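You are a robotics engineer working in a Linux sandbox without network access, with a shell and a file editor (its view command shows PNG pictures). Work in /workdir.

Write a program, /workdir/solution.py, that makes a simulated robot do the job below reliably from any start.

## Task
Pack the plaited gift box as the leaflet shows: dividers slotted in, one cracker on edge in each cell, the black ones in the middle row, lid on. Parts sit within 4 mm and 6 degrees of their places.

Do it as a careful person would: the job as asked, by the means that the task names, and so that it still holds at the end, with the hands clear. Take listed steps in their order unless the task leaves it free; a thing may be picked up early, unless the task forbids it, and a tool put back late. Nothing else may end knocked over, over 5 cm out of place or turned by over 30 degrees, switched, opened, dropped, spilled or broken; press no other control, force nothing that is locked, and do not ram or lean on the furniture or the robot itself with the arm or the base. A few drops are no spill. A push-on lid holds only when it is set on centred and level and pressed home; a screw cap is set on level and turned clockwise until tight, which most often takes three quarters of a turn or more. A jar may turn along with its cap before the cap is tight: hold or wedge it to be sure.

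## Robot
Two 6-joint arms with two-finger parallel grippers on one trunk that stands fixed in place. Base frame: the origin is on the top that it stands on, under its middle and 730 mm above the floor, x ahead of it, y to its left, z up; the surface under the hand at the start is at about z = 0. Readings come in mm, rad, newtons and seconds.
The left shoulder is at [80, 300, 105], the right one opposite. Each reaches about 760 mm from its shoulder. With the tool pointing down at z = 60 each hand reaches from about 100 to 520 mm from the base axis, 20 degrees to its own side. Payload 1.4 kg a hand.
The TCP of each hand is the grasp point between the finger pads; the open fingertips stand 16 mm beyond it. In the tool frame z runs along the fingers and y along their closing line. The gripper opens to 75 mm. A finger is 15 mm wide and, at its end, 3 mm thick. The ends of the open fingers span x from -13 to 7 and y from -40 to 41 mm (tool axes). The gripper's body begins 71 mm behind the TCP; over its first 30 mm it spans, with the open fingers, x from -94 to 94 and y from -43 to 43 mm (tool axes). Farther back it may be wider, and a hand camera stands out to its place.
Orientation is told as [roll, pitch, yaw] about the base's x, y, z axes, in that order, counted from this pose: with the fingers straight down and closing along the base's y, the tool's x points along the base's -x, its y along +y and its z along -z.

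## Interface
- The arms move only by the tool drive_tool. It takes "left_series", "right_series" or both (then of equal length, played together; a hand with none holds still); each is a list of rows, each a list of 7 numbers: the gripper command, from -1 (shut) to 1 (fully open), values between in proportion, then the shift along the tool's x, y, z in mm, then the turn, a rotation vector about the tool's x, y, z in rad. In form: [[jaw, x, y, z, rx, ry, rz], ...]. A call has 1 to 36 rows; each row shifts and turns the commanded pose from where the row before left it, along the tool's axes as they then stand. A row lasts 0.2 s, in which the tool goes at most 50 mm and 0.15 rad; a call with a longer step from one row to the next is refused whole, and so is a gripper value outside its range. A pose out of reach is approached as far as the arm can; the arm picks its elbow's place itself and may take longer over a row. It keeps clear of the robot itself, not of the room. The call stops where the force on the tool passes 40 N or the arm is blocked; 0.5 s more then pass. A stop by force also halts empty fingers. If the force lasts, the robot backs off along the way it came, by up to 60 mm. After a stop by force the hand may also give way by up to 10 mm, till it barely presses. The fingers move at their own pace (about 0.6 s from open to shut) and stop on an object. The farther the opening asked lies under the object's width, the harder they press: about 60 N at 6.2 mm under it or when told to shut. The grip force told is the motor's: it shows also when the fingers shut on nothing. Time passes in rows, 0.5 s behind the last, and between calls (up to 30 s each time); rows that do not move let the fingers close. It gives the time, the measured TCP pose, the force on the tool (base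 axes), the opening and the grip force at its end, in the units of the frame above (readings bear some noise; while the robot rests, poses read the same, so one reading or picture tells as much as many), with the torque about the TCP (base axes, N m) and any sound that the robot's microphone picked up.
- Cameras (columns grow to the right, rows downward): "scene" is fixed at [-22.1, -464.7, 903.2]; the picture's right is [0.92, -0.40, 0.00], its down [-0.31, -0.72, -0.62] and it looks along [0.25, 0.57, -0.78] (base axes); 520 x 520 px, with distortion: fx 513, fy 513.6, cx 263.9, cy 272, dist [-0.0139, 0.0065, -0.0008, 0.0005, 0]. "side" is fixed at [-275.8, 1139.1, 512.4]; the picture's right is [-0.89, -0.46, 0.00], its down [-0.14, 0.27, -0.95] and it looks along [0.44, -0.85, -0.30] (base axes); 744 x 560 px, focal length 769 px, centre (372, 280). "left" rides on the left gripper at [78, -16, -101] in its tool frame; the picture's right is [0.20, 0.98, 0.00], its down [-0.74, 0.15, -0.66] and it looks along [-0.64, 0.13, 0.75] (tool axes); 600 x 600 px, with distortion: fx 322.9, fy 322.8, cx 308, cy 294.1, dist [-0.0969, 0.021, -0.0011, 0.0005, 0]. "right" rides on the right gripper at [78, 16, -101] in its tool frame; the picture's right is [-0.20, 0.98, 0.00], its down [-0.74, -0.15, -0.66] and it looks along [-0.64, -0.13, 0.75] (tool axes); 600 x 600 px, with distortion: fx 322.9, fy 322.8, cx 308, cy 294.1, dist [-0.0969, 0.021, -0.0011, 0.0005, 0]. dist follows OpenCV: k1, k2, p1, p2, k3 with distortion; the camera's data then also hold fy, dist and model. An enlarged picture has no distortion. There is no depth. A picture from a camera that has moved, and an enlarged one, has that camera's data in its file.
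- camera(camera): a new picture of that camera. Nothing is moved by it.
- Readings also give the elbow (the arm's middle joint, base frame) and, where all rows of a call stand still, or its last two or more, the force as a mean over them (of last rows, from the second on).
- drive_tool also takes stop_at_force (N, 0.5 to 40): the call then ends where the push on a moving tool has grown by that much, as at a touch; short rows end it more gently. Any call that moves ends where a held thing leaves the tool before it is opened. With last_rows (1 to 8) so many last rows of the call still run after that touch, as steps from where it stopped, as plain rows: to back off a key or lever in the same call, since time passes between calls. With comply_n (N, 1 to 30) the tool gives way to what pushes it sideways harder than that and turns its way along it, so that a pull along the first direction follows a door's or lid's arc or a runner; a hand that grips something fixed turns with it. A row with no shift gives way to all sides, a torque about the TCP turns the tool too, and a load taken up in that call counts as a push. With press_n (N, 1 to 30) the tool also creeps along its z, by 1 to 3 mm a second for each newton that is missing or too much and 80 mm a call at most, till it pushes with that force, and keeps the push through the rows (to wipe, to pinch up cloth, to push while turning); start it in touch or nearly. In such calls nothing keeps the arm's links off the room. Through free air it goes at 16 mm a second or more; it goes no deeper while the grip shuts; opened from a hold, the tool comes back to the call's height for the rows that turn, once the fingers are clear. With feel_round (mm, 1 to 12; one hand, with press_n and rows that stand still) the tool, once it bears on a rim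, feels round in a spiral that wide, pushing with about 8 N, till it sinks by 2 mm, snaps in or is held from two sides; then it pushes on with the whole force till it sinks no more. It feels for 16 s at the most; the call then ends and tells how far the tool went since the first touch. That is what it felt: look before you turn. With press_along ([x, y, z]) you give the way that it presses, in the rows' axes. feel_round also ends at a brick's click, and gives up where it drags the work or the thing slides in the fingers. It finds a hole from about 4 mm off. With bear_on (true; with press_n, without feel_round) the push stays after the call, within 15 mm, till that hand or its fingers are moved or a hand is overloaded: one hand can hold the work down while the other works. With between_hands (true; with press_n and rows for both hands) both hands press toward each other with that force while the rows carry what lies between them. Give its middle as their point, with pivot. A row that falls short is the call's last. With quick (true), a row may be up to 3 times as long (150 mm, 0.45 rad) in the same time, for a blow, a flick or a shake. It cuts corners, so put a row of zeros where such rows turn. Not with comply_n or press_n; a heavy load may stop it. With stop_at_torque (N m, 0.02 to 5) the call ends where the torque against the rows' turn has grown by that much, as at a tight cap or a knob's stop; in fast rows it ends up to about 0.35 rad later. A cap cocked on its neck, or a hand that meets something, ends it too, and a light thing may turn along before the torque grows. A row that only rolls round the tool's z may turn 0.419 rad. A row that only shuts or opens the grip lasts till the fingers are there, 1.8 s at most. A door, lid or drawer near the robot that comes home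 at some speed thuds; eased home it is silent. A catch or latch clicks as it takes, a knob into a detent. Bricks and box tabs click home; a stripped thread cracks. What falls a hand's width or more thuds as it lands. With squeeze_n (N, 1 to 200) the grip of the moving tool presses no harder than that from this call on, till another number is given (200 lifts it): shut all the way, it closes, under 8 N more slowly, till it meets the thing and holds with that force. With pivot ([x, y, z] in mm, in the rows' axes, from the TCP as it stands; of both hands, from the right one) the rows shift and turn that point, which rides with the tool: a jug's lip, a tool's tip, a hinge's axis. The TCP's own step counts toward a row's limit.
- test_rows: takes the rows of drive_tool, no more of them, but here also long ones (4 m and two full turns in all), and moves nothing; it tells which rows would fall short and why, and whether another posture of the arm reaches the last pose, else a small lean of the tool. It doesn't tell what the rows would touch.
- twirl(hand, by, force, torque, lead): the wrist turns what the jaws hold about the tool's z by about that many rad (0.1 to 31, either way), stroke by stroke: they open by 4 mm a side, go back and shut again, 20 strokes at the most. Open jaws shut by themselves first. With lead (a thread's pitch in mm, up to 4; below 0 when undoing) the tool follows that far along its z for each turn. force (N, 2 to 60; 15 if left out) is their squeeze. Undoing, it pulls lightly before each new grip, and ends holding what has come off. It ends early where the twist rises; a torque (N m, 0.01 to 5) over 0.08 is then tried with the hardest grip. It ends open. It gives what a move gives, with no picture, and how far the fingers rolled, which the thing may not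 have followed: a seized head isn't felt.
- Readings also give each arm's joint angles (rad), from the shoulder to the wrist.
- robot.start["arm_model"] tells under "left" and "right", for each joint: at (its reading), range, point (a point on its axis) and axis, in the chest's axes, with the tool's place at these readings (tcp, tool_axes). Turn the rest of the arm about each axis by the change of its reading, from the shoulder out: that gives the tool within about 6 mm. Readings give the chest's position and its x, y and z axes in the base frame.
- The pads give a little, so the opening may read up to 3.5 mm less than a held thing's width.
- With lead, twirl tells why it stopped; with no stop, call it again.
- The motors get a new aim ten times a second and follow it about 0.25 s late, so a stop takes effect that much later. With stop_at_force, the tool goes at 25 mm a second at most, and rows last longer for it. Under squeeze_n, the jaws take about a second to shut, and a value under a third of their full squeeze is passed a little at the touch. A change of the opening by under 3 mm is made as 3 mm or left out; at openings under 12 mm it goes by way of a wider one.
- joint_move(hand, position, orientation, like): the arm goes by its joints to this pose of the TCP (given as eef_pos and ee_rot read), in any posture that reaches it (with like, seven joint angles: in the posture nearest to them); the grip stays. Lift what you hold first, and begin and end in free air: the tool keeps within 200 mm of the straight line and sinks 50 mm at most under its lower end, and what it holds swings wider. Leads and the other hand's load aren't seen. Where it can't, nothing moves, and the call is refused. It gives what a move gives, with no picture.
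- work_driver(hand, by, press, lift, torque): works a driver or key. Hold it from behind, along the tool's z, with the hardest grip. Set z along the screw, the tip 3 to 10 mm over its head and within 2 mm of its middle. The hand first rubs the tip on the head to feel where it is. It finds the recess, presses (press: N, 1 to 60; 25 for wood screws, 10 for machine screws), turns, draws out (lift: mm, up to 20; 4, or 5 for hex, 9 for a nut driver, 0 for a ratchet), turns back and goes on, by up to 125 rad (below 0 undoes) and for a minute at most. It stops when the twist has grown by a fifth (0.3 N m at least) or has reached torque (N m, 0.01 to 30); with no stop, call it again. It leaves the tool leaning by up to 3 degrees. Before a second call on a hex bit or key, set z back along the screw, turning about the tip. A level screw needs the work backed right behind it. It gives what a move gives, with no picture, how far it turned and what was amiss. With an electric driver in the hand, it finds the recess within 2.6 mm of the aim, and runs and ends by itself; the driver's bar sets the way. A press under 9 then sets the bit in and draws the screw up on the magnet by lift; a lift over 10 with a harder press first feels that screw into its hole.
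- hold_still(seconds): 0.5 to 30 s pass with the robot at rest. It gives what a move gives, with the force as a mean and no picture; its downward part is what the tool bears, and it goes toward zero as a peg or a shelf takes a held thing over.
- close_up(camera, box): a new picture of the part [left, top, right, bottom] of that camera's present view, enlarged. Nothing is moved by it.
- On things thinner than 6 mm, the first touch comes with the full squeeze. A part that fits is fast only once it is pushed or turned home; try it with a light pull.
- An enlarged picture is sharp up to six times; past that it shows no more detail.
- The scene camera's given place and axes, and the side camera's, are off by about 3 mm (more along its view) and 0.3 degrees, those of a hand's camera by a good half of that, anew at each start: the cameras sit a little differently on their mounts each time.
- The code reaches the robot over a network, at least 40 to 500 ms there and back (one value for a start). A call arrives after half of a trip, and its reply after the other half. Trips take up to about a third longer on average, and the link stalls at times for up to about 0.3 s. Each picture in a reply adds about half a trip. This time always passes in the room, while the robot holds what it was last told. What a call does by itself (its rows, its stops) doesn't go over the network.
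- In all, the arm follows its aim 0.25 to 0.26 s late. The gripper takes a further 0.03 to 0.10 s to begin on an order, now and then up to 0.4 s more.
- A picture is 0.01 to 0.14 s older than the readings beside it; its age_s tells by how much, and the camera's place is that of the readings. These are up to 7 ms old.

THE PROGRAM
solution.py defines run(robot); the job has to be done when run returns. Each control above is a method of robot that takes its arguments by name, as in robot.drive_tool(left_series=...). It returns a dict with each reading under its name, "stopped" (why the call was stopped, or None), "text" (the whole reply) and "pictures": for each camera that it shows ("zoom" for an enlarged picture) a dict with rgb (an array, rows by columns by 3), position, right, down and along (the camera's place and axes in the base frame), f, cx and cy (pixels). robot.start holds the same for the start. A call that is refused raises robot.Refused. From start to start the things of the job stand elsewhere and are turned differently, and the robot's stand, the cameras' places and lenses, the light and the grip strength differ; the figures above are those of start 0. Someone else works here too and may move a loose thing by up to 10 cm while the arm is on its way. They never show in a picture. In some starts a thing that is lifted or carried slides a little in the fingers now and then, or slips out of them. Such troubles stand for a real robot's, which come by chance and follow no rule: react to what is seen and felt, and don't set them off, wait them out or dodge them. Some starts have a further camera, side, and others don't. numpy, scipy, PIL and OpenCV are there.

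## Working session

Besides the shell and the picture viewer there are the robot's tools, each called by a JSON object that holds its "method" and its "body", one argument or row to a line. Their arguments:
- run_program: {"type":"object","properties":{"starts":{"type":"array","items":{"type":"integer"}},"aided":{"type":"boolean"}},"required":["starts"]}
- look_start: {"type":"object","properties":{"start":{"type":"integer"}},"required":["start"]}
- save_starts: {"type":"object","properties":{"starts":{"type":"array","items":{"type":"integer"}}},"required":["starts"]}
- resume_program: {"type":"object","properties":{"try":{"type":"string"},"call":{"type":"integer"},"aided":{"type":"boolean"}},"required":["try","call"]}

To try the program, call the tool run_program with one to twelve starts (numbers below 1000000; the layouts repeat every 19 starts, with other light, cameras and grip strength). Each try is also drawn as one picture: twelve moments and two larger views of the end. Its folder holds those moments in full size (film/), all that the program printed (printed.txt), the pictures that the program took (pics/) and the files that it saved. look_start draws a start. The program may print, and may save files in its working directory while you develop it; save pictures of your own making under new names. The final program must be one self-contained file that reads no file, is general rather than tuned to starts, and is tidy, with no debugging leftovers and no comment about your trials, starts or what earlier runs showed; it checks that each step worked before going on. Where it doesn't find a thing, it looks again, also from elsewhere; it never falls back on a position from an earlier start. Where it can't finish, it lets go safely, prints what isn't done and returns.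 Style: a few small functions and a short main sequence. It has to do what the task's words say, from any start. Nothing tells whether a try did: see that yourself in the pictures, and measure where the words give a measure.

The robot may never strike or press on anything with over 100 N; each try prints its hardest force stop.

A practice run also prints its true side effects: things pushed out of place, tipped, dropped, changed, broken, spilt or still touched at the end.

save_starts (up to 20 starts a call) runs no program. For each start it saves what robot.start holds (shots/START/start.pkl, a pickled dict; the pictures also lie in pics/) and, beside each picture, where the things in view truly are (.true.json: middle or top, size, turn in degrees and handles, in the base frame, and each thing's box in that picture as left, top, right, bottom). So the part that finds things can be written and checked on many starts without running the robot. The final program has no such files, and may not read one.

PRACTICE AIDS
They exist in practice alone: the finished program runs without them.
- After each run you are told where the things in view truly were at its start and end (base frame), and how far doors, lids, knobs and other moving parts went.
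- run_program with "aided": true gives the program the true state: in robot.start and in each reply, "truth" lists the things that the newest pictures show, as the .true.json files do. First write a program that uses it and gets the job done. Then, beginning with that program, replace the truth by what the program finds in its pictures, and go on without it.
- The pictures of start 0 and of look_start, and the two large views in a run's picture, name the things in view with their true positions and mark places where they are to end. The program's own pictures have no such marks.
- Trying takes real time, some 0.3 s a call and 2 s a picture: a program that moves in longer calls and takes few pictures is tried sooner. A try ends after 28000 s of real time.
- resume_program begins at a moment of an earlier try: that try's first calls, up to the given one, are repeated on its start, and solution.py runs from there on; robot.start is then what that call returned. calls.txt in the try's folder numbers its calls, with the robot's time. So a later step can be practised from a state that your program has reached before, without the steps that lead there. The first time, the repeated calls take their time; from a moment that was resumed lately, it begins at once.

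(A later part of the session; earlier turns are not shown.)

View /workdir/pics/a.png

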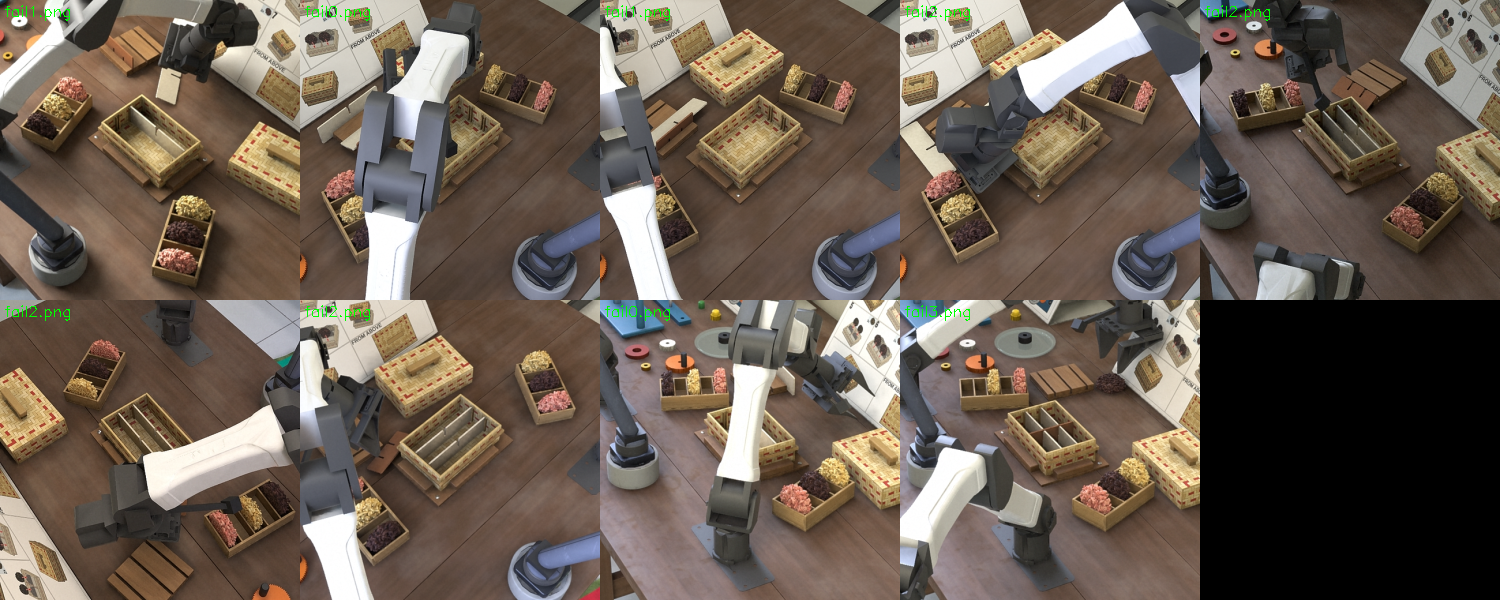

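```bash
cd /workdir/dev; wc -l p*.py; cat build.sh; cat p1_geom.py p2_models.py
```

```text
   97 p1_geom.py
  196 p2_models.py
  258 p3_vision.py
  244 p4_arm.py
  176 p5_plan.py
  455 p6_job.py
    3 patch1.py
 1429 total
#!/bin/bash
cd /workdir/dev
if [ "$1" = clean ]; then cat p1_geom.py p2_models.py p3_vision.py p4_arm.py p5_plan.py p6_job.py | grep -v '^ *note(\|^ *scene_shot(' > ../solution.py
else cat p1_geom.py p2_models.py p3_vision.py p4_arm.py p5_plan.py dbg.py p6_job.py "$@" > ../solution.py; fi
python3 -m py_compile ../solution.py && wc -l ../solution.py
"""Packs the plaited gift box: long dividers, short divider, black, yellow and pink crackers, lid.

Every thing has a small model of coloured convex parts. The scene camera finds the things; the hand
camera fits the same models before each grip and while a part is lowered, because the arm's own
readings are too rough for the slots. Lengths are in mm, angles in rad, poses are 4 x 4 matrices.
"""
import collections
import contextlib
import functools
import itertools

import cv2
import numpy as np
from scipy.ndimage import gaussian_filter1d
from scipy.spatial import ConvexHull
from scipy.spatial.transform import Rotation

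inv = np.linalg.inv
norm = np.linalg.norm


class Hopeless(Exception):
    """The job cannot be finished."""


class Trouble(Exception):
    """A step did not work out, but may do so at another attempt."""


class Lost(Trouble):
    """The thing given as its argument is not where it was last seen."""

    def __str__(self):
        return f'the {self.args[0].name} is not where it was'


class Slipped(Trouble):
    """The part has left the fingers, at the spot given as its argument."""

    def __str__(self):
        return 'it slips out of the fingers'


# ---------------------------------------------------------------- poses

def frame(shift=(0, 0, 0), turn=(0, 0, 0)):
    pose = np.eye(4)
    pose[:3, :3] = cv2.Rodrigues(np.array(turn, float))[0]
    pose[:3, 3] = shift
    return pose


def upright(shift, yaw):
    return frame(shift, (0, 0, yaw))


def above(pose, height):
    return frame((0, 0, height)) @ pose


def turn_of(pose):
    return Rotation.from_matrix(pose[:3, :3]).as_rotvec()


def yaw_of(pose):
    return np.arctan2(pose[1, 0], pose[0, 0])


def levelled(pose, height=0.0):
    return upright((*pose[:2, 3], height), yaw_of(pose))


def mapped(pose, points):
    return np.asarray(points, float) @ pose[:3, :3].T + pose[:3, 3]


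def gap(pose, other, points):
    """How far these points of a thing at pose lie from those at the other pose, at most."""
    return norm(mapped(pose, points) - mapped(other, points), axis=1).max()


def frames(shifts, turns):
    poses = np.tile(np.eye(4), (len(shifts), 1, 1))
    poses[:, :3, 3], poses[:, :3, :3] = shifts, turns.as_matrix()
    return poses


def scatter(spot, reach, count):
    """Poses turned anyhow, within reach of a spot."""
    random = np.random.default_rng(0)
    return frames(spot + random.uniform(-1, 1, (count, 3)) * reach, Rotation.random(count, random))


BOTH_WAYS = (np.eye(4), upright((0, 0, 0), np.pi))
DOWN, NOWHERE = frame(turn=(0, np.pi, 0)), frame((0, 0, 5000))


# ---------------------------------------------------------------- models of the things

# Colours are log(red / green), log(green / blue) and a quarter of log(green).
COLOUR = {name: np.array(value) for name, value in dict(
    table=(0.25, 0.22, 1.12), straw=(0.14, 0.42, 1.28), red=(0.85, 0.20, 1.02), cream=(0.05, 0.11, 1.30),
    brown=(0.42, 0.45, 1.18), oak=(0.30, 0.36, 1.13), black=(0.35, 0.03, 0.95), yellow=(0.15, 0.55, 1.30),
    pink=(0.50, 0.12, 1.25), grey=(0.02, 0.0, 1.03), dark=(0.25, 0.22, 0.9), shade=(0.30, 0.30, 0.85)).items()}
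MIX = np.float32([[1, 0, 0], [-1, 1, 0.25], [0, -1, 0]])

# How a part looks, in evened colours and grain: the mean and the spread.
LOOKS = {'black': ((0.40, 0.14, -0.45, -0.10), (0.055, 0.075, 0.10, 0.06)),
         'yellow': ((0.31, 0.73, -0.04, -0.105), (0.075, 0.10, 0.115, 0.045)),
         'pink': ((0.75, 0.26, -0.12, -0.11), (0.14, 0.065, 0.115, 0.04)),
         'long': ((0.18, 0.31, 0.03, -0.225), (0.065, 0.10, 0.17, 0.075)),
         'short': ((0.50, 0.43, -0.28, -0.2), (0.045, 0.065, 0.10, 0.05)),
         'lid': ((0.38, 0.53, -0.04, -0.16), (0.17, 0.09, 0.16, 0.045))}


def faces(hull):
    return np.unique(hull.equations.round(5) + 0.0, axis=0).astype(np.float32)


def skin(hull, count):
    """Points spread evenly over a hull, and their normals."""
    facets = hull.points[hull.simplices]
    areas = norm(np.cross(facets[:, 1] - facets[:, 0], facets[:, 2] - facets[:, 0]), axis=1)
    shares = (np.arange(int(count))[:, None] * (0.8192, 0.6710, 0.5497) + 0.5) % 1
    index = np.searchsorted(np.cumsum(areas) / areas.sum(), shares[:, 0])
    a, b = np.sqrt(shares[:, 1:2]), shares[:, 2:]
    return (1 - a) * facets[index, 0] + a * (1 - b) * facets[index, 1] + a * b * facets[index, 2], hull.equations[index, :3]


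class Shape:
    """Convex parts with their colours, points along their edges and round their red tiles, and a cloud all over them."""

    def __init__(self, parts, tiles=()):
        self.corners = np.vstack([corners for corners, _ in parts])
        self.middle = (self.corners.min(0) + self.corners.max(0)) / 2
        self.parts, edges, skins = [], [], []
        for corners, colour in parts:
            hull = ConvexHull(corners)
            planes = hull.equations
            self.parts.append((faces(hull), COLOUR[colour]))
            skins.append(skin(hull, hull.area / 50)[0])
            edges += [(*corners[np.intersect1d(hull.simplices[i], hull.simplices[j])], np.zeros(3))
                      for i, row in enumerate(hull.neighbors) for j in row
                      if j > i and planes[i, :3] @ planes[j, :3] < 0.99]
        edges += [(tile[i - 1], tile[i], (tile[i - 2] - tile[i - 1]) / 2) for tile in tiles for i in range(4)]
        marks = []
        for a, b, inward in edges:
            count = max(3, int(norm(b - a) / 3))
            marks += [(a + (b - a) * (i + 0.5) / count, (b - a) / norm(b - a), inward) for i in range(count)]
        self.points, self.tangents, self.inward = np.array(marks).transpose(1, 0, 2)
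        self.cloud = np.vstack([self.points[::2], *skins])


class Thing:
    """A thing at its present pose. Its holder is what it stands in, or the thing itself."""

    def __init__(self, name, shape, pose):
        self.name, self.shape, self.pose, self.holder = name, shape, pose, self

    def corners(self):
        return mapped(self.pose, self.shape.corners)

    def middle(self):
        return mapped(self.pose, self.shape.middle)


def cuboid(x, y, z):
    return np.array(list(itertools.product(x, y, z)), float)


def slab(a, b, z):
    return cuboid((-a, a), (-b, b), z)


def walls(a, b, thick, z):
    return [wall for s in (-1, 1) for wall in (cuboid((-a, a), (s * b, s * (b - thick)), z),
                                               cuboid((s * a, s * (a - thick)), (-b, b), z))]


def plate(outline, half=1.5):
    return np.array([(x, y, z) for x, z in outline for y in (-half, half)], float)


def painted(colour, solids):
    return [(solid, colour) for solid in solids]


def red_tiles(corner, across, up, columns, rows, phase=1):
    """The whole red tiles of a twill panel: the third strip from each side; on walls only the level ones."""
    spans = [(i, j, 2, 1) for j in (2, rows - 3) for i in range(columns - 1) if (i - j) % 4 == phase]
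    if rows > 8:
        spans = [span for span in spans if 2 < span[0] < columns - 4]
        spans += [(i, j, 1, 2) for i in (2, columns - 3) for j in range(3, rows - 4) if (i - j + 1) % 4 == phase]
    steps = np.array([np.divide(across, columns), np.divide(up, rows)])
    return [corner + np.array([(i, j), (i + w, j), (i + w, j + h), (i, j + h)]) @ steps for i, j, w, h in spans]


def wall_tiles(a, b, thick, z, columns, inside=False):
    """Red tiles on the outer or the inner faces of four walls."""
    x, y, up = (thick - a, thick - b, z[1] - z[0]) if inside else (a, b, z[1] - z[0])
    return [tile for s in (-1, 1) for tile in
            red_tiles((-a * s, -y * s, z[0]), (2 * a * s, 0, 0), (0, 0, up), columns[0], 8)
            + red_tiles((-x * s, (b - thick) * s, z[0]), (0, 2 * (thick - b) * s, 0), (0, 0, up), columns[1], 8)]


TABLE_MIDDLE, TABLE_REACH, EASELS = np.array([305, 0, 30]), np.array([245, 750, 30]), 550
FLOOR, LEDGE, RIM, RADIUS = 9.5, 41.0, 58.0, 33.5
JIG = Shape(painted('oak', [slab(104.5, 76, (0, 6))] + [stop * (s, s, 1) for s in (-1, 1) for stop in (
    cuboid((-59, 59), (56, 75.5), (6, 18)), cuboid((84, 103), (-39.5, 39.5), (6, 18)))]))
BOX = Shape(painted('straw', walls(83, 55, 4, (6, RIM)) + walls(88, 60, 5, (LEDGE - 6, LEDGE)) + [slab(82, 54, (6, FLOOR))]),
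            red_tiles((-83, -55, FLOOR), (166, 0, 0), (0, 110, 0), 28, 18, phase=3)
            + wall_tiles(83.25, 55.25, 4.25, (FLOOR, 57.3), (28, 17)) + wall_tiles(83, 55, 4, (FLOOR, 57.3), (28, 17), inside=True))
LID = Shape(painted('straw', [slab(87, 59, (0, 47)), slab(38.5, 8, (59, 71))]
                    + [cuboid((22 * s, 34 * s), (-6, 6), (47, 59)) for s in (-1, 1)]),
            red_tiles((-87, -59, 47.25), (174, 0, 0), (0, 118, 0), 29, 20) + wall_tiles(87.25, 59.25, 3.25, (-0.5, 43.5), (29, 19)))
LONG = Shape(painted('cream', [plate([(2, 0), (75, 0), (78, 3), (78, 41), (75, 44), (5, 44), (2, 40)]) * (s, 1, 1)
                               for s in (-1, 1)] + [slab(2, 1.5, (0, 22))]))
SHORT = Shape(painted('brown', [plate([(-50, 22), (50, 22), (50, 41), (47, 44), (-47, 44), (-50, 41)]),
                                slab(15.5, 1.5, (0, 22))]
                      + [plate([(19.5, 0), (47, 0), (50, 3), (50, 22), (19.5, 22)]) * (s, 1, 1) for s in (-1, 1)]))
BLOCK = Shape(painted('oak', [cuboid((-50, 50), y, (0, 16.2)) * (1, s, 1) for y in ((2, 36), (40, 55)) for s in (-1, 1)])
              + painted('shade', [slab(49, 2, (0, 14)) + (0, y, 0) for y in (-38, 0, 38)]))
STAND = Shape(painted('straw', walls(39.8, 72, 3.9, (0, 34.3)) + [slab(39, 70, (0, 5))]
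                      + [slab(39, 1.5, (0, 34.3)) + (0, y, 0) for y in (-42, -14, 14, 42)]))
CIRCLE = np.array([(np.cos(a), np.sin(a)) for a in np.arange(0.5, 12) * np.pi / 6])
CRACKER = {colour: Shape([(np.vstack([plate(33 * CIRCLE, 6), plate(29 * CIRCLE, 10.5)]), colour)]) for colour in ('black', 'yellow', 'pink')}
DIVIDERS = ('long', 'short')

# What is sought on the table: how many of it, and the ways in which it may be filled.
SOUGHT = {
    'box': (1, [[('box', BOX, 0, 0), ('jig', JIG, 0, 0)]]),
    'lid': (1, [[('lid', LID, 0, 0)]]),
    'stand': (2, [[('stand', STAND, 0, 0)] + [(colour, CRACKER[colour], y, 5 + RADIUS) for colour, y in zip(CRACKER, places)]
                  for places in ((-56, 0, 56), (0, 56, -56), (-56, 56, 0))]),
    'block': (1, [[('block', BLOCK, 0, 0), ('short', SHORT, -38, 5), ('long', LONG, 0, 5), ('long', LONG, 38, 5)]])}

ACROSS = upright((0, 0, FLOOR), np.pi / 2)
# The leaflet's steps: a part's name and its place in the box, whose y points away from the robot.
STEPS = ([('long', frame((0, y, FLOOR))) for y in (17.5, -17.5)] + [('short', ACROSS)]
         + [(colour, frame((x, y, FLOOR + RADIUS))) for colour, y in (('black', 0), ('yellow', 35), ('pink', -35))
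            for x in (-40.25, 40.25)] + [('lid', frame((0, 0, LEDGE)))])

# The places in which a holder keeps a part upright.
SEATS = ([('stand', name, frame((0, y, 5 + RADIUS))) for name in CRACKER for y in range(-56, 57, 28)]
         + [('block', name, frame((0, y, 5))) for name in DIVIDERS for y in (-38, 0, 38)]
         + [('box', other, place) for name, place in STEPS for other in (CRACKER if name in CRACKER else [name])])

# The ways in which a part comes to rest on the table.
RESTS = {'lid': [np.eye(4)], **dict.fromkeys(DIVIDERS, [frame((0, 0, 1.5), (np.pi / 2, 0, 0)), np.eye(4)]),
         **dict.fromkeys(CRACKER, [frame((0, 0, 11.5), (np.pi / 2, 0, 0)), frame((0, 0, RADIUS))])}

# A grip, in the part's axes: the hand's pose, its way back, the part's width there, the opening on the way in,
# whether the part can be packed so, and its merit.
Grip = collections.namedtuple('Grip', 'pose back width opening packs merit')


def grips(spots, width, tilts=(-0.3, 0, 0.3), packs=False, merit=0):
    """Grips with the fingertips at these poses, whose y is the closing line and whose z is the way back."""
    return [Grip(way @ spot @ frame(turn=(0, -tilt, 0)) @ DOWN @ frame((1.5, 0, -16)), (way @ spot)[:3, 2], width,
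                 min(width + slack, 75), packs, merit + slack / 30 - abs(tilt - 0.2 * packs))
            for way in BOTH_WAYS for spot in spots for tilt in tilts for slack in (20, 11.5)]


def either_end(x, y, z, turn):
    return [frame((end * x, y, z), turn) @ way for end in (-1, 1) for way in BOTH_WAYS]


def divider_grips(x, z, tilt, half):
    """By the faces from above; else by the edges, or by the faces from below or from an end."""
    return (grips([frame((x, 0, z))], 3, np.arange(-0.1, tilt + 0.01, 0.05), packs=True)
            + grips(either_end(half * 0.72, 5.5, 22, (np.pi / 2, 0, 0)), 44)
            + grips(either_end(half * 0.7, 0, 17, (0, np.pi, 0)), 3)
            + grips([frame((half - 18, 0, 22), (0, np.pi / 2, 0)) @ way for way in BOTH_WAYS], 3))


# How a part is handled: its grips, the opening at which it is let go, the height over its place at which it begins
# to enter, and the turns that leave it the same.
Handling = collections.namedtuple('Handling', 'grips release entry spins', defaults=[[np.eye(4)]])
HANDLING = {'long': Handling(divider_grips(-8, 27, 0.5, 78), 13, 49), 'short': Handling(divider_grips(0, 33, 0.35, 50), 13, 48),
            'lid': Handling(grips([frame((0, 0, 55))], 16, np.arange(-0.1, 0.61, 0.05), packs=True)
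                            + grips([frame((0, 57.5, 20), (0, np.pi, 0)) @ way for way in BOTH_WAYS], 3), 30, RIM - LEDGE),
            **dict.fromkeys(CRACKER, Handling(grips([frame((0, 0, 17))], 23, np.arange(-0.35, 0.61, 0.05), packs=True)
                                              + grips([frame((0, 0, 22))], 23, np.arange(-0.3, 0.61, 0.1), packs=True, merit=-0.4)
                                              + grips([frame((0, 9, 0), (np.pi / 2, 0, 0))], 68), 27, 44,
                                              [frame(turn=(0, turn, 0)) for turn in np.arange(12) * np.pi / 6]))}

# The lid goes on with one corner first: its height, how far it stands out at that corner, and its share of the slant.
LID_WAY = [(height, 1.5, 1) for height in (52, 45, 39, 34, 29, 25, 22)] + [
    (20.5, 0.3, 1), (19, -0.5, 1), (15, -0.5, 1), (11, -0.3, 0.6), (8, 0, 0.2), (5, 0, 0)]
# Where a part is tried again, along and across its place, when it does not go in.
OFFSETS = [(0, 0), (0, 0), (2, 0), (-2, 0), (1, 1.5), (-1, -1.5), (-1, 1.5), (1, -1.5), (3.5, 0), (-3.5, 0)]
```

```bash
cd /workdir/dev; cat p3_vision.py
```

```text
# ---------------------------------------------------------------- seeing

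def camera_pose(picture):
    pose = frame(picture['position'])
    pose[:3, :3] = Rotation.from_matrix(np.c_[picture['right'], picture['down'], picture['along']]).as_matrix()
    return pose


class View:
    """A picture in the colours of COLOUR, its camera, and a mask of what the robot hides."""

    def __init__(self, picture):
        self.pose = camera_pose(picture)
        self.lens = np.array([[picture['f'], 0, picture['cx'] - 0.5],
                              [0, picture.get('fy', picture['f']), picture['cy'] - 0.5], [0, 0, 1]])
        logs = np.log(cv2.GaussianBlur(picture['rgb'].astype(np.float32), (0, 0), 0.7) + 6)
        self.colours = logs @ MIX
        self.clear = np.ones(logs.shape[:2], np.uint8)

    def pixels(self, points):
        seen = (points - self.pose[:3, 3]) @ (self.pose[:3, :3] @ self.lens.T)
        return seen[..., :2] / np.maximum(seen[..., 2:], 1.0)

    def rays(self, pixels):
        return np.c_[pixels, np.ones(len(pixels))] @ inv(self.lens).T @ self.pose[:3, :3].T

    def hide(self, solids):
        for corners in solids:
            if mapped(inv(self.pose), corners)[:, 2].max() > 0:
                cv2.fillConvexPoly(self.clear, cv2.convexHull(self.pixels(corners).clip(-9e3, 9e3).astype(np.int32)), 0)

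    def shows(self, pixels):
        return pick(self.clear, pixels, cv2.INTER_NEAREST, cv2.BORDER_CONSTANT) > 0


def pick(image, pixels, blend=cv2.INTER_LINEAR, border=cv2.BORDER_REPLICATE):
    grid = pixels.astype(np.float32).reshape(len(pixels), -1, 2)
    return cv2.remap(image, grid, None, blend, borderMode=border).reshape(pixels.shape[:-1] + image.shape[2:])


def cast(view, things, pixels):
    """Depth and colour that the models give at these pixels."""
    rays = view.rays(pixels)
    depth = np.full(len(rays), np.inf, np.float32)
    colour = np.tile(COLOUR['table'], (len(rays), 1))
    for thing in things:
        axes = thing.pose[:3, :3]
        eye, local = (view.pose[:3, 3] - thing.pose[:3, 3]) @ axes, (rays @ axes).T.astype(np.float32)
        for planes, paint in thing.shape.parts:
            slope = planes[:, :3] @ local + np.float32(1e-9)
            cross = -(planes[:, :3] @ eye + planes[:, 3]).astype(np.float32)[:, None] / slope
            entries = np.where(slope < 0, cross, 0)
            entry = entries.max(0)
            hit = np.flatnonzero((entry > 0) & (entry < np.where(slope > 0, cross, np.inf).min(0)) & (entry < depth))
            depth[hit], colour[hit] = entry[hit], paint
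            colour[hit, 2] += 0.1 * (planes[entries[:, hit].argmax(0), :3] @ axes[2] - 1)
    return depth, colour


def visible_edges(view, group, others):
    """Edge points of the group that should show: place, pixel, tangent, normal and the colour step across."""
    points = np.vstack([mapped(thing.pose, thing.shape.points) for thing in group])
    tangents = np.vstack([thing.shape.tangents @ thing.pose[:3, :3].T for thing in group])
    inward = np.vstack([thing.shape.inward @ thing.pose[:3, :3].T for thing in group])
    pixels, things = view.pixels(points), [*group, *others]
    keep = view.shows(pixels)
    keep[keep] = cast(view, things, pixels[keep])[0] > (points[keep] - view.pose[:3, 3]) @ view.pose[:3, 2] - 1
    points, pixels, inward = points[keep], pixels[keep], inward[keep]
    along = view.pixels(points + tangents[keep]) - pixels
    normal = along[:, ::-1] * (1, -1) / (norm(along, axis=1, keepdims=True) + 1e-9)
    step = cast(view, things, pixels + 1.2 * normal)[1] - cast(view, things, pixels - 1.2 * normal)[1]
    side = ((view.pixels(points + inward) - pixels) * normal).sum(1, keepdims=True)
    step = np.where(inward.any(1, keepdims=True), np.sign(side) * (abs(side) > 1) * (COLOUR['red'] - COLOUR['straw']), step)
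    keep = norm(step, axis=1) > 0.05
    return points[keep], pixels[keep], along[keep], normal[keep], step[keep]


def edge_profiles(view, pixels, along, normal, step, reach):
    """Across each edge point: offsets, the size of the expected colour step there, and how like it that is."""
    offsets = np.arange(-reach - 1, reach + 1.1, 0.5)
    line = pixels[:, None] + normal[:, None] * offsets[:, None]
    colours = sum(pick(view.colours, line + shift * along[:, None]) for shift in (-0.7, 0, 0.7)) / 3
    change, size = colours[:, 4:] - colours[:, :-4], norm(step, axis=1, keepdims=True)
    strength = np.einsum('nkc,nc->nk', change, step / size).clip(0)
    likeness = np.tanh(2 * strength / np.maximum(size, 0.15)) * strength ** 2 / ((change ** 2).sum(2) + 1e-5)
    return offsets[2:-2], strength, likeness * view.shows(line[:, 2:-2])


def search_edges(offsets, likeness, gain, done, blurs):
    """The best of many small pose changes, each drawn toward the edges near it."""
    rows, squares = np.arange(len(gain)), np.einsum('ni,nj->nij', gain, gain).reshape(-1, 36)
    trials = np.random.default_rng(0).normal(size=(2000, 6)) * 0.8
    for blur, count in zip(blurs, (50, 20, 8)):
        mass = gaussian_filter1d(likeness, 2 * blur, axis=1, mode='constant') + 1e-6
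        middle = gaussian_filter1d(likeness * offsets, 2 * blur, axis=1, mode='constant') / mass
        for _ in range(12):
            index = np.rint((trials @ gain.T - offsets[0]) * 2).astype(int).clip(0, len(offsets) - 1)
            index = index[np.argsort(-mass[rows, index].sum(1))[:count]]
            weight, hold = mass[rows, index] / mass[rows, index].mean(1, keepdims=True), 4 * blur ** 2
            trials = np.linalg.solve((weight @ squares).reshape(-1, 6, 6) + hold * np.eye(6),
                                     ((weight * middle[rows, index]) @ gain - hold * done)[..., None])[..., 0]
    return trials[0]


def settle_edges(offsets, strength, likeness, gain, done):
    """The pose change that lays the edge points on the nearest peaks, by robust least squares."""
    before, here, after = strength[:, :-2], strength[:, 1:-1], strength[:, 2:]
    peak = (here >= after) & (here > before)
    places = offsets[1:-1] + 0.25 * peak * (after - before) / np.maximum(2 * here - after - before, 1e-6)
    change, rows = np.zeros(6), np.arange(len(gain))
    for width in np.repeat(np.geomspace(offsets[-1] / 2, 0.7, 4), 3):
        weights = (likeness[:, 1:-1] * peak / (1 + ((places - (gain @ change)[:, None]) / width) ** 2)) ** 2
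        best = weights.argmax(1)
        weighted = gain * weights[rows, best, None]
        change = np.linalg.solve(weighted.T @ gain + np.eye(6), places[rows, best] @ weighted - done)
    return change


def moved(group, motion):
    return [Thing(thing.name, thing.shape, motion @ thing.pose) for thing in group]


def fit(view, group, others, pivot, spread, tries=1, blur=1.5):
    """Lays the group's edges on the picture. Returns the motion that does so and a score from 0 to 1.

    spread is how far the group may be off, as shifts and turns along the axes of pivot.
    """
    def motion(amount):
        return pivot @ frame(*(amount * spread).reshape(2, 3)) @ inv(pivot)

    def refine(done):
        for stage in range(4):
            now = motion(done)
            points, pixels, along, normal, step = visible_edges(view, moved(group, now), others)
            if len(points) < 12:
                return 0.0, done
            gain = np.array([((view.pixels(mapped(motion(done + nudge) @ inv(now), points)) - pixels) * normal).sum(1)
                             for nudge in 0.01 * np.eye(6)]).T / 0.01
            reach = round(np.clip(2.5 * np.percentile(norm(gain, axis=1), 80), 6, 90) if stage == 0 else blur * (5 - stage))
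            offsets, strength, likeness = edge_profiles(view, pixels, along, normal, step, reach)
            weight = np.minimum(norm(step, axis=1, keepdims=True) / 0.25, 1)
            likeness = likeness * weight
            change = (search_edges(offsets, likeness, gain, done, blur * np.array([3.3, 2, 1])) if stage == 0
                      else settle_edges(offsets, strength, likeness, gain, done))
            done = done + change
        return (likeness * (abs(offsets - (gain @ change)[:, None]) <= blur / 2)).max(1).sum() / weight.sum(), done

    starts = np.random.default_rng(1).normal(size=(tries, 6)) * 0.7 * np.sign(np.arange(tries))[:, None]
    score, done = max(map(refine, starts), key=lambda result: result[0] - 0.001 * result[1] @ result[1])
    return motion(done), score


def resemblance(view, soft, group, others=(), shifts=np.zeros((1, 3))):
    """For each shift of the group, how like its colours the softened picture is there, from -1 to 1."""
    outline = view.pixels(np.vstack([thing.corners() for thing in group]))
    middle, half = (outline.max(0) + outline.min(0)) / 2, np.ptp(outline, axis=0) * 0.55
    pixels = middle + half * ((np.arange(220)[:, None] * (0.7549, 0.5698) + 0.5) % 1 * 2 - 1)
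    rays, eye = view.rays(pixels), view.pose[:3, 3]
    depth, colour = cast(view, [*group, *others], pixels)
    points = eye + rays * np.minimum(depth, eye[2] / np.maximum(-rays[:, 2], 0.1))[:, None]
    spots = view.pixels(points + shifts[:, None])
    shown = view.shows(spots)[..., None].astype(np.float32)
    seen, model = (shown * (values - (shown * values).sum(1, keepdims=True) / (shown.sum(1, keepdims=True) + 1e-3))
                   for values in (pick(soft, spots), colour.astype(np.float32)))
    return 2 * (seen * model).sum((1, 2)) / ((seen ** 2 + model ** 2 + 0.05 * (1 - shown)).sum((1, 2)) + 1e-3)


def scan(view, group, centres, others=()):
    """Seeks an upright group within 100 mm of the centres. Returns its likeliest places as (score, group)."""
    def placed(pose):
        return moved(group, pose @ inv(group[0].pose))

    def refined(pose, reach, tries):
        motion, score = fit(view, placed(pose), others, pose, np.array([reach, reach, 1, 0.004, 0.004, 0.14]), tries)
        guess = placed(levelled(motion @ pose))
        return score + resemblance(view, soft, guess, others)[0] / 4, guess

    distance = norm(np.mean(centres, axis=0) - view.pose[:3, 3])
    soft = cv2.GaussianBlur(view.colours, (0, 0), 3.5 * view.lens[0, 0] / distance)
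    shifts, guesses, poses = cuboid(np.arange(-96, 97, 12), np.arange(-96, 97, 12), [0]), [], []
    for centre, yaw in itertools.product(centres, np.arange(24) * np.pi / 12):
        scores = resemblance(view, soft, placed(upright(centre, yaw)), shifts=shifts)
        guesses.append((scores.max(), upright(centre + shifts[scores.argmax()], yaw)))
    for _, pose in sorted(guesses, key=lambda guess: -guess[0]):
        if all(norm((pose - other)[:2] * (60, 60, 0, 1)) > 35 for other in poses):
            poses.append(pose)
    found = [refined(pose, 8, 2) for pose in poses[:16]]
    best = max(found, key=lambda place: place[0])[1][0].pose
    return found + [refined(best @ way, 20, 5) for way in BOTH_WAYS]


def evened(colours):
    """Colours with the cameras' bleaching of bright places undone."""
    return np.log(-np.log(1 - np.exp(colours @ inv(MIX)).clip(1, 258) / 266)) @ MIX


def likelihood(seen, mean, spread):
    return -5 * np.log1p((((seen - mean) / spread) ** 2).sum(-1) / 6) - np.log(spread).sum(-1)


def evidence(view, part, others):
    """At half size: how much each pixel speaks for a part and against the other things, and the depth of those."""
    light = view.colours[..., 2]
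    grain = cv2.medianBlur(cv2.GaussianBlur(abs(light - cv2.GaussianBlur(light, (0, 0), 3)), (0, 0), 2), 5)
    seen = np.dstack([evened(cv2.GaussianBlur(view.colours, (0, 0), 1.5)), np.log(9 * grain + 0.05) / 10])[::2, ::2]
    pixels = 2.0 * np.indices(seen.shape[:2])[::-1].reshape(2, -1).T
    depth, known, rays = (values.reshape(seen.shape[:2] + (-1,)) for values in (*cast(view, others, pixels), view.rays(pixels)))
    ground = view.pose[:3, 3] + rays * np.minimum(depth, view.pose[2, 3] / np.maximum(-rays[..., 2:], 0.01))
    on_table, on_robot = (abs(ground - TABLE_MIDDLE) < TABLE_REACH)[..., :2].all(2), (abs(abs(ground[..., :2]) - (0, 300)) < 120).all(2)
    valid = (view.clear[::2, ::2] > 0) & on_table & ~on_robot
    surfaces, rest = (known @ (100, 10, 20)).round(), np.full(valid.shape, 2.3)
    if valid.any():
        seen[..., :3] -= np.median((seen[..., :3] - evened(known))[valid], axis=0)
    guessed = cast(view, [part], pixels)[0].reshape(valid.shape) < depth[..., 0]
    look, spread = np.array(LOOKS[part.name])
    if (guessed & valid).sum() > 50:
        look = look + (np.median(seen[guessed & valid], axis=0) - look).clip(-spread, spread)
    own = likelihood(seen, look, spread)
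    bare = valid & (cv2.dilate(np.uint8(guessed), np.ones((3, 3))) == 0)
    for surface in np.unique(surfaces[bare]):
        samples, near = seen[bare & (surfaces == surface)], cv2.dilate(np.uint8(surfaces == surface), np.ones((5, 5))) > 0
        mean = np.median(samples, axis=0)
        spread = np.hypot(1.48 * np.median(abs(samples - mean), axis=0), 0.03)
        rest[near] = np.maximum(rest[near], likelihood(seen[near], mean, spread))
    return view, np.float32(np.dstack([valid * np.tanh((own - rest) / 2), np.minimum(depth, 9e3)]))


def coverage(view, clue, spots, normals, seeds):
    """For each set of points on a hull, how much of the evidence they cover: about -1 to 1 if they are as far off as their seed."""
    rays = spots - view.pose[:3, 3]
    like, behind = pick(clue, view.pixels(spots) / 2, border=cv2.BORDER_CONSTANT).transpose(2, 0, 1)
    area = (-(normals * rays).sum(2)).clip(0) / norm(rays, axis=2) ** 3 * ((seeds - view.pose)[:, None, :3, 3] ** 2).sum(2)
    return 4 * (like * area * (rays @ view.pose[:3, 2] < behind + 4)).mean(1)


def hunt(clues, shape, seeds, spread, obstacles=()):
    """The pose near one of the seeds at which a shape's outline fits the evidence best, and a score.

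    The rows of spread are the shifts and turns by which it may be off. It has to rest on the table or the obstacles.
    """
    hull, random = ConvexHull(shape.corners - shape.middle), np.random.default_rng(0)
    (points, normals), planes = skin(hull, 2000), faces(hull)
    seeds, amounts = np.array(seeds) @ frame(shape.middle), np.zeros((len(seeds), 6))
    for keep, step, count in np.geomspace((min(60 + len(seeds) / 50, 600), 1, 30), (15, 0.05, 2000), 16):
        poses = seeds @ frames((amounts @ spread)[:, :3], Rotation.from_rotvec((amounts @ spread)[:, 3:]))
        lowest = (poses[:, 2, :3] @ hull.points.T).min(1)
        poses[:, 2, 3] = np.maximum(poses[:, 2, 3], -lowest - 1)
        axes, places = poses[:, :3, :3], poses[:, None, :3, 3]
        spots, facing = (vectors[:int(count)] @ axes.transpose(0, 2, 1) for vectors in (points, normals))
        scores = np.mean([coverage(*clue, spots + places, facing, seeds) for clue in clues], axis=0) - 0.0005 * (amounts ** 2).sum(1)
        if len(obstacles) and len(poses) < 2000:
            room = np.array([(planes[:, :3] @ local.T + planes[:, 3:]).max(0) for local in np.float32((obstacles - places) @ axes)])
            scores -= 0.003 * (-room - 0.5).clip(0, 4).sum(1) + 0.01 * (np.minimum(room.min(1), poses[:, 2, 3] + lowest) - 2).clip(0)
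        best = np.repeat(np.resize(np.argsort(-scores)[:int(keep)], int(keep)), 8)
        seeds, amounts = seeds[best], amounts[best] + random.normal(size=(len(best), 6)) * step * (np.arange(len(best)) % 8 / 5)[:, None]
    return poses[best[0]] @ frame(-shape.middle), scores[best[0]]
```

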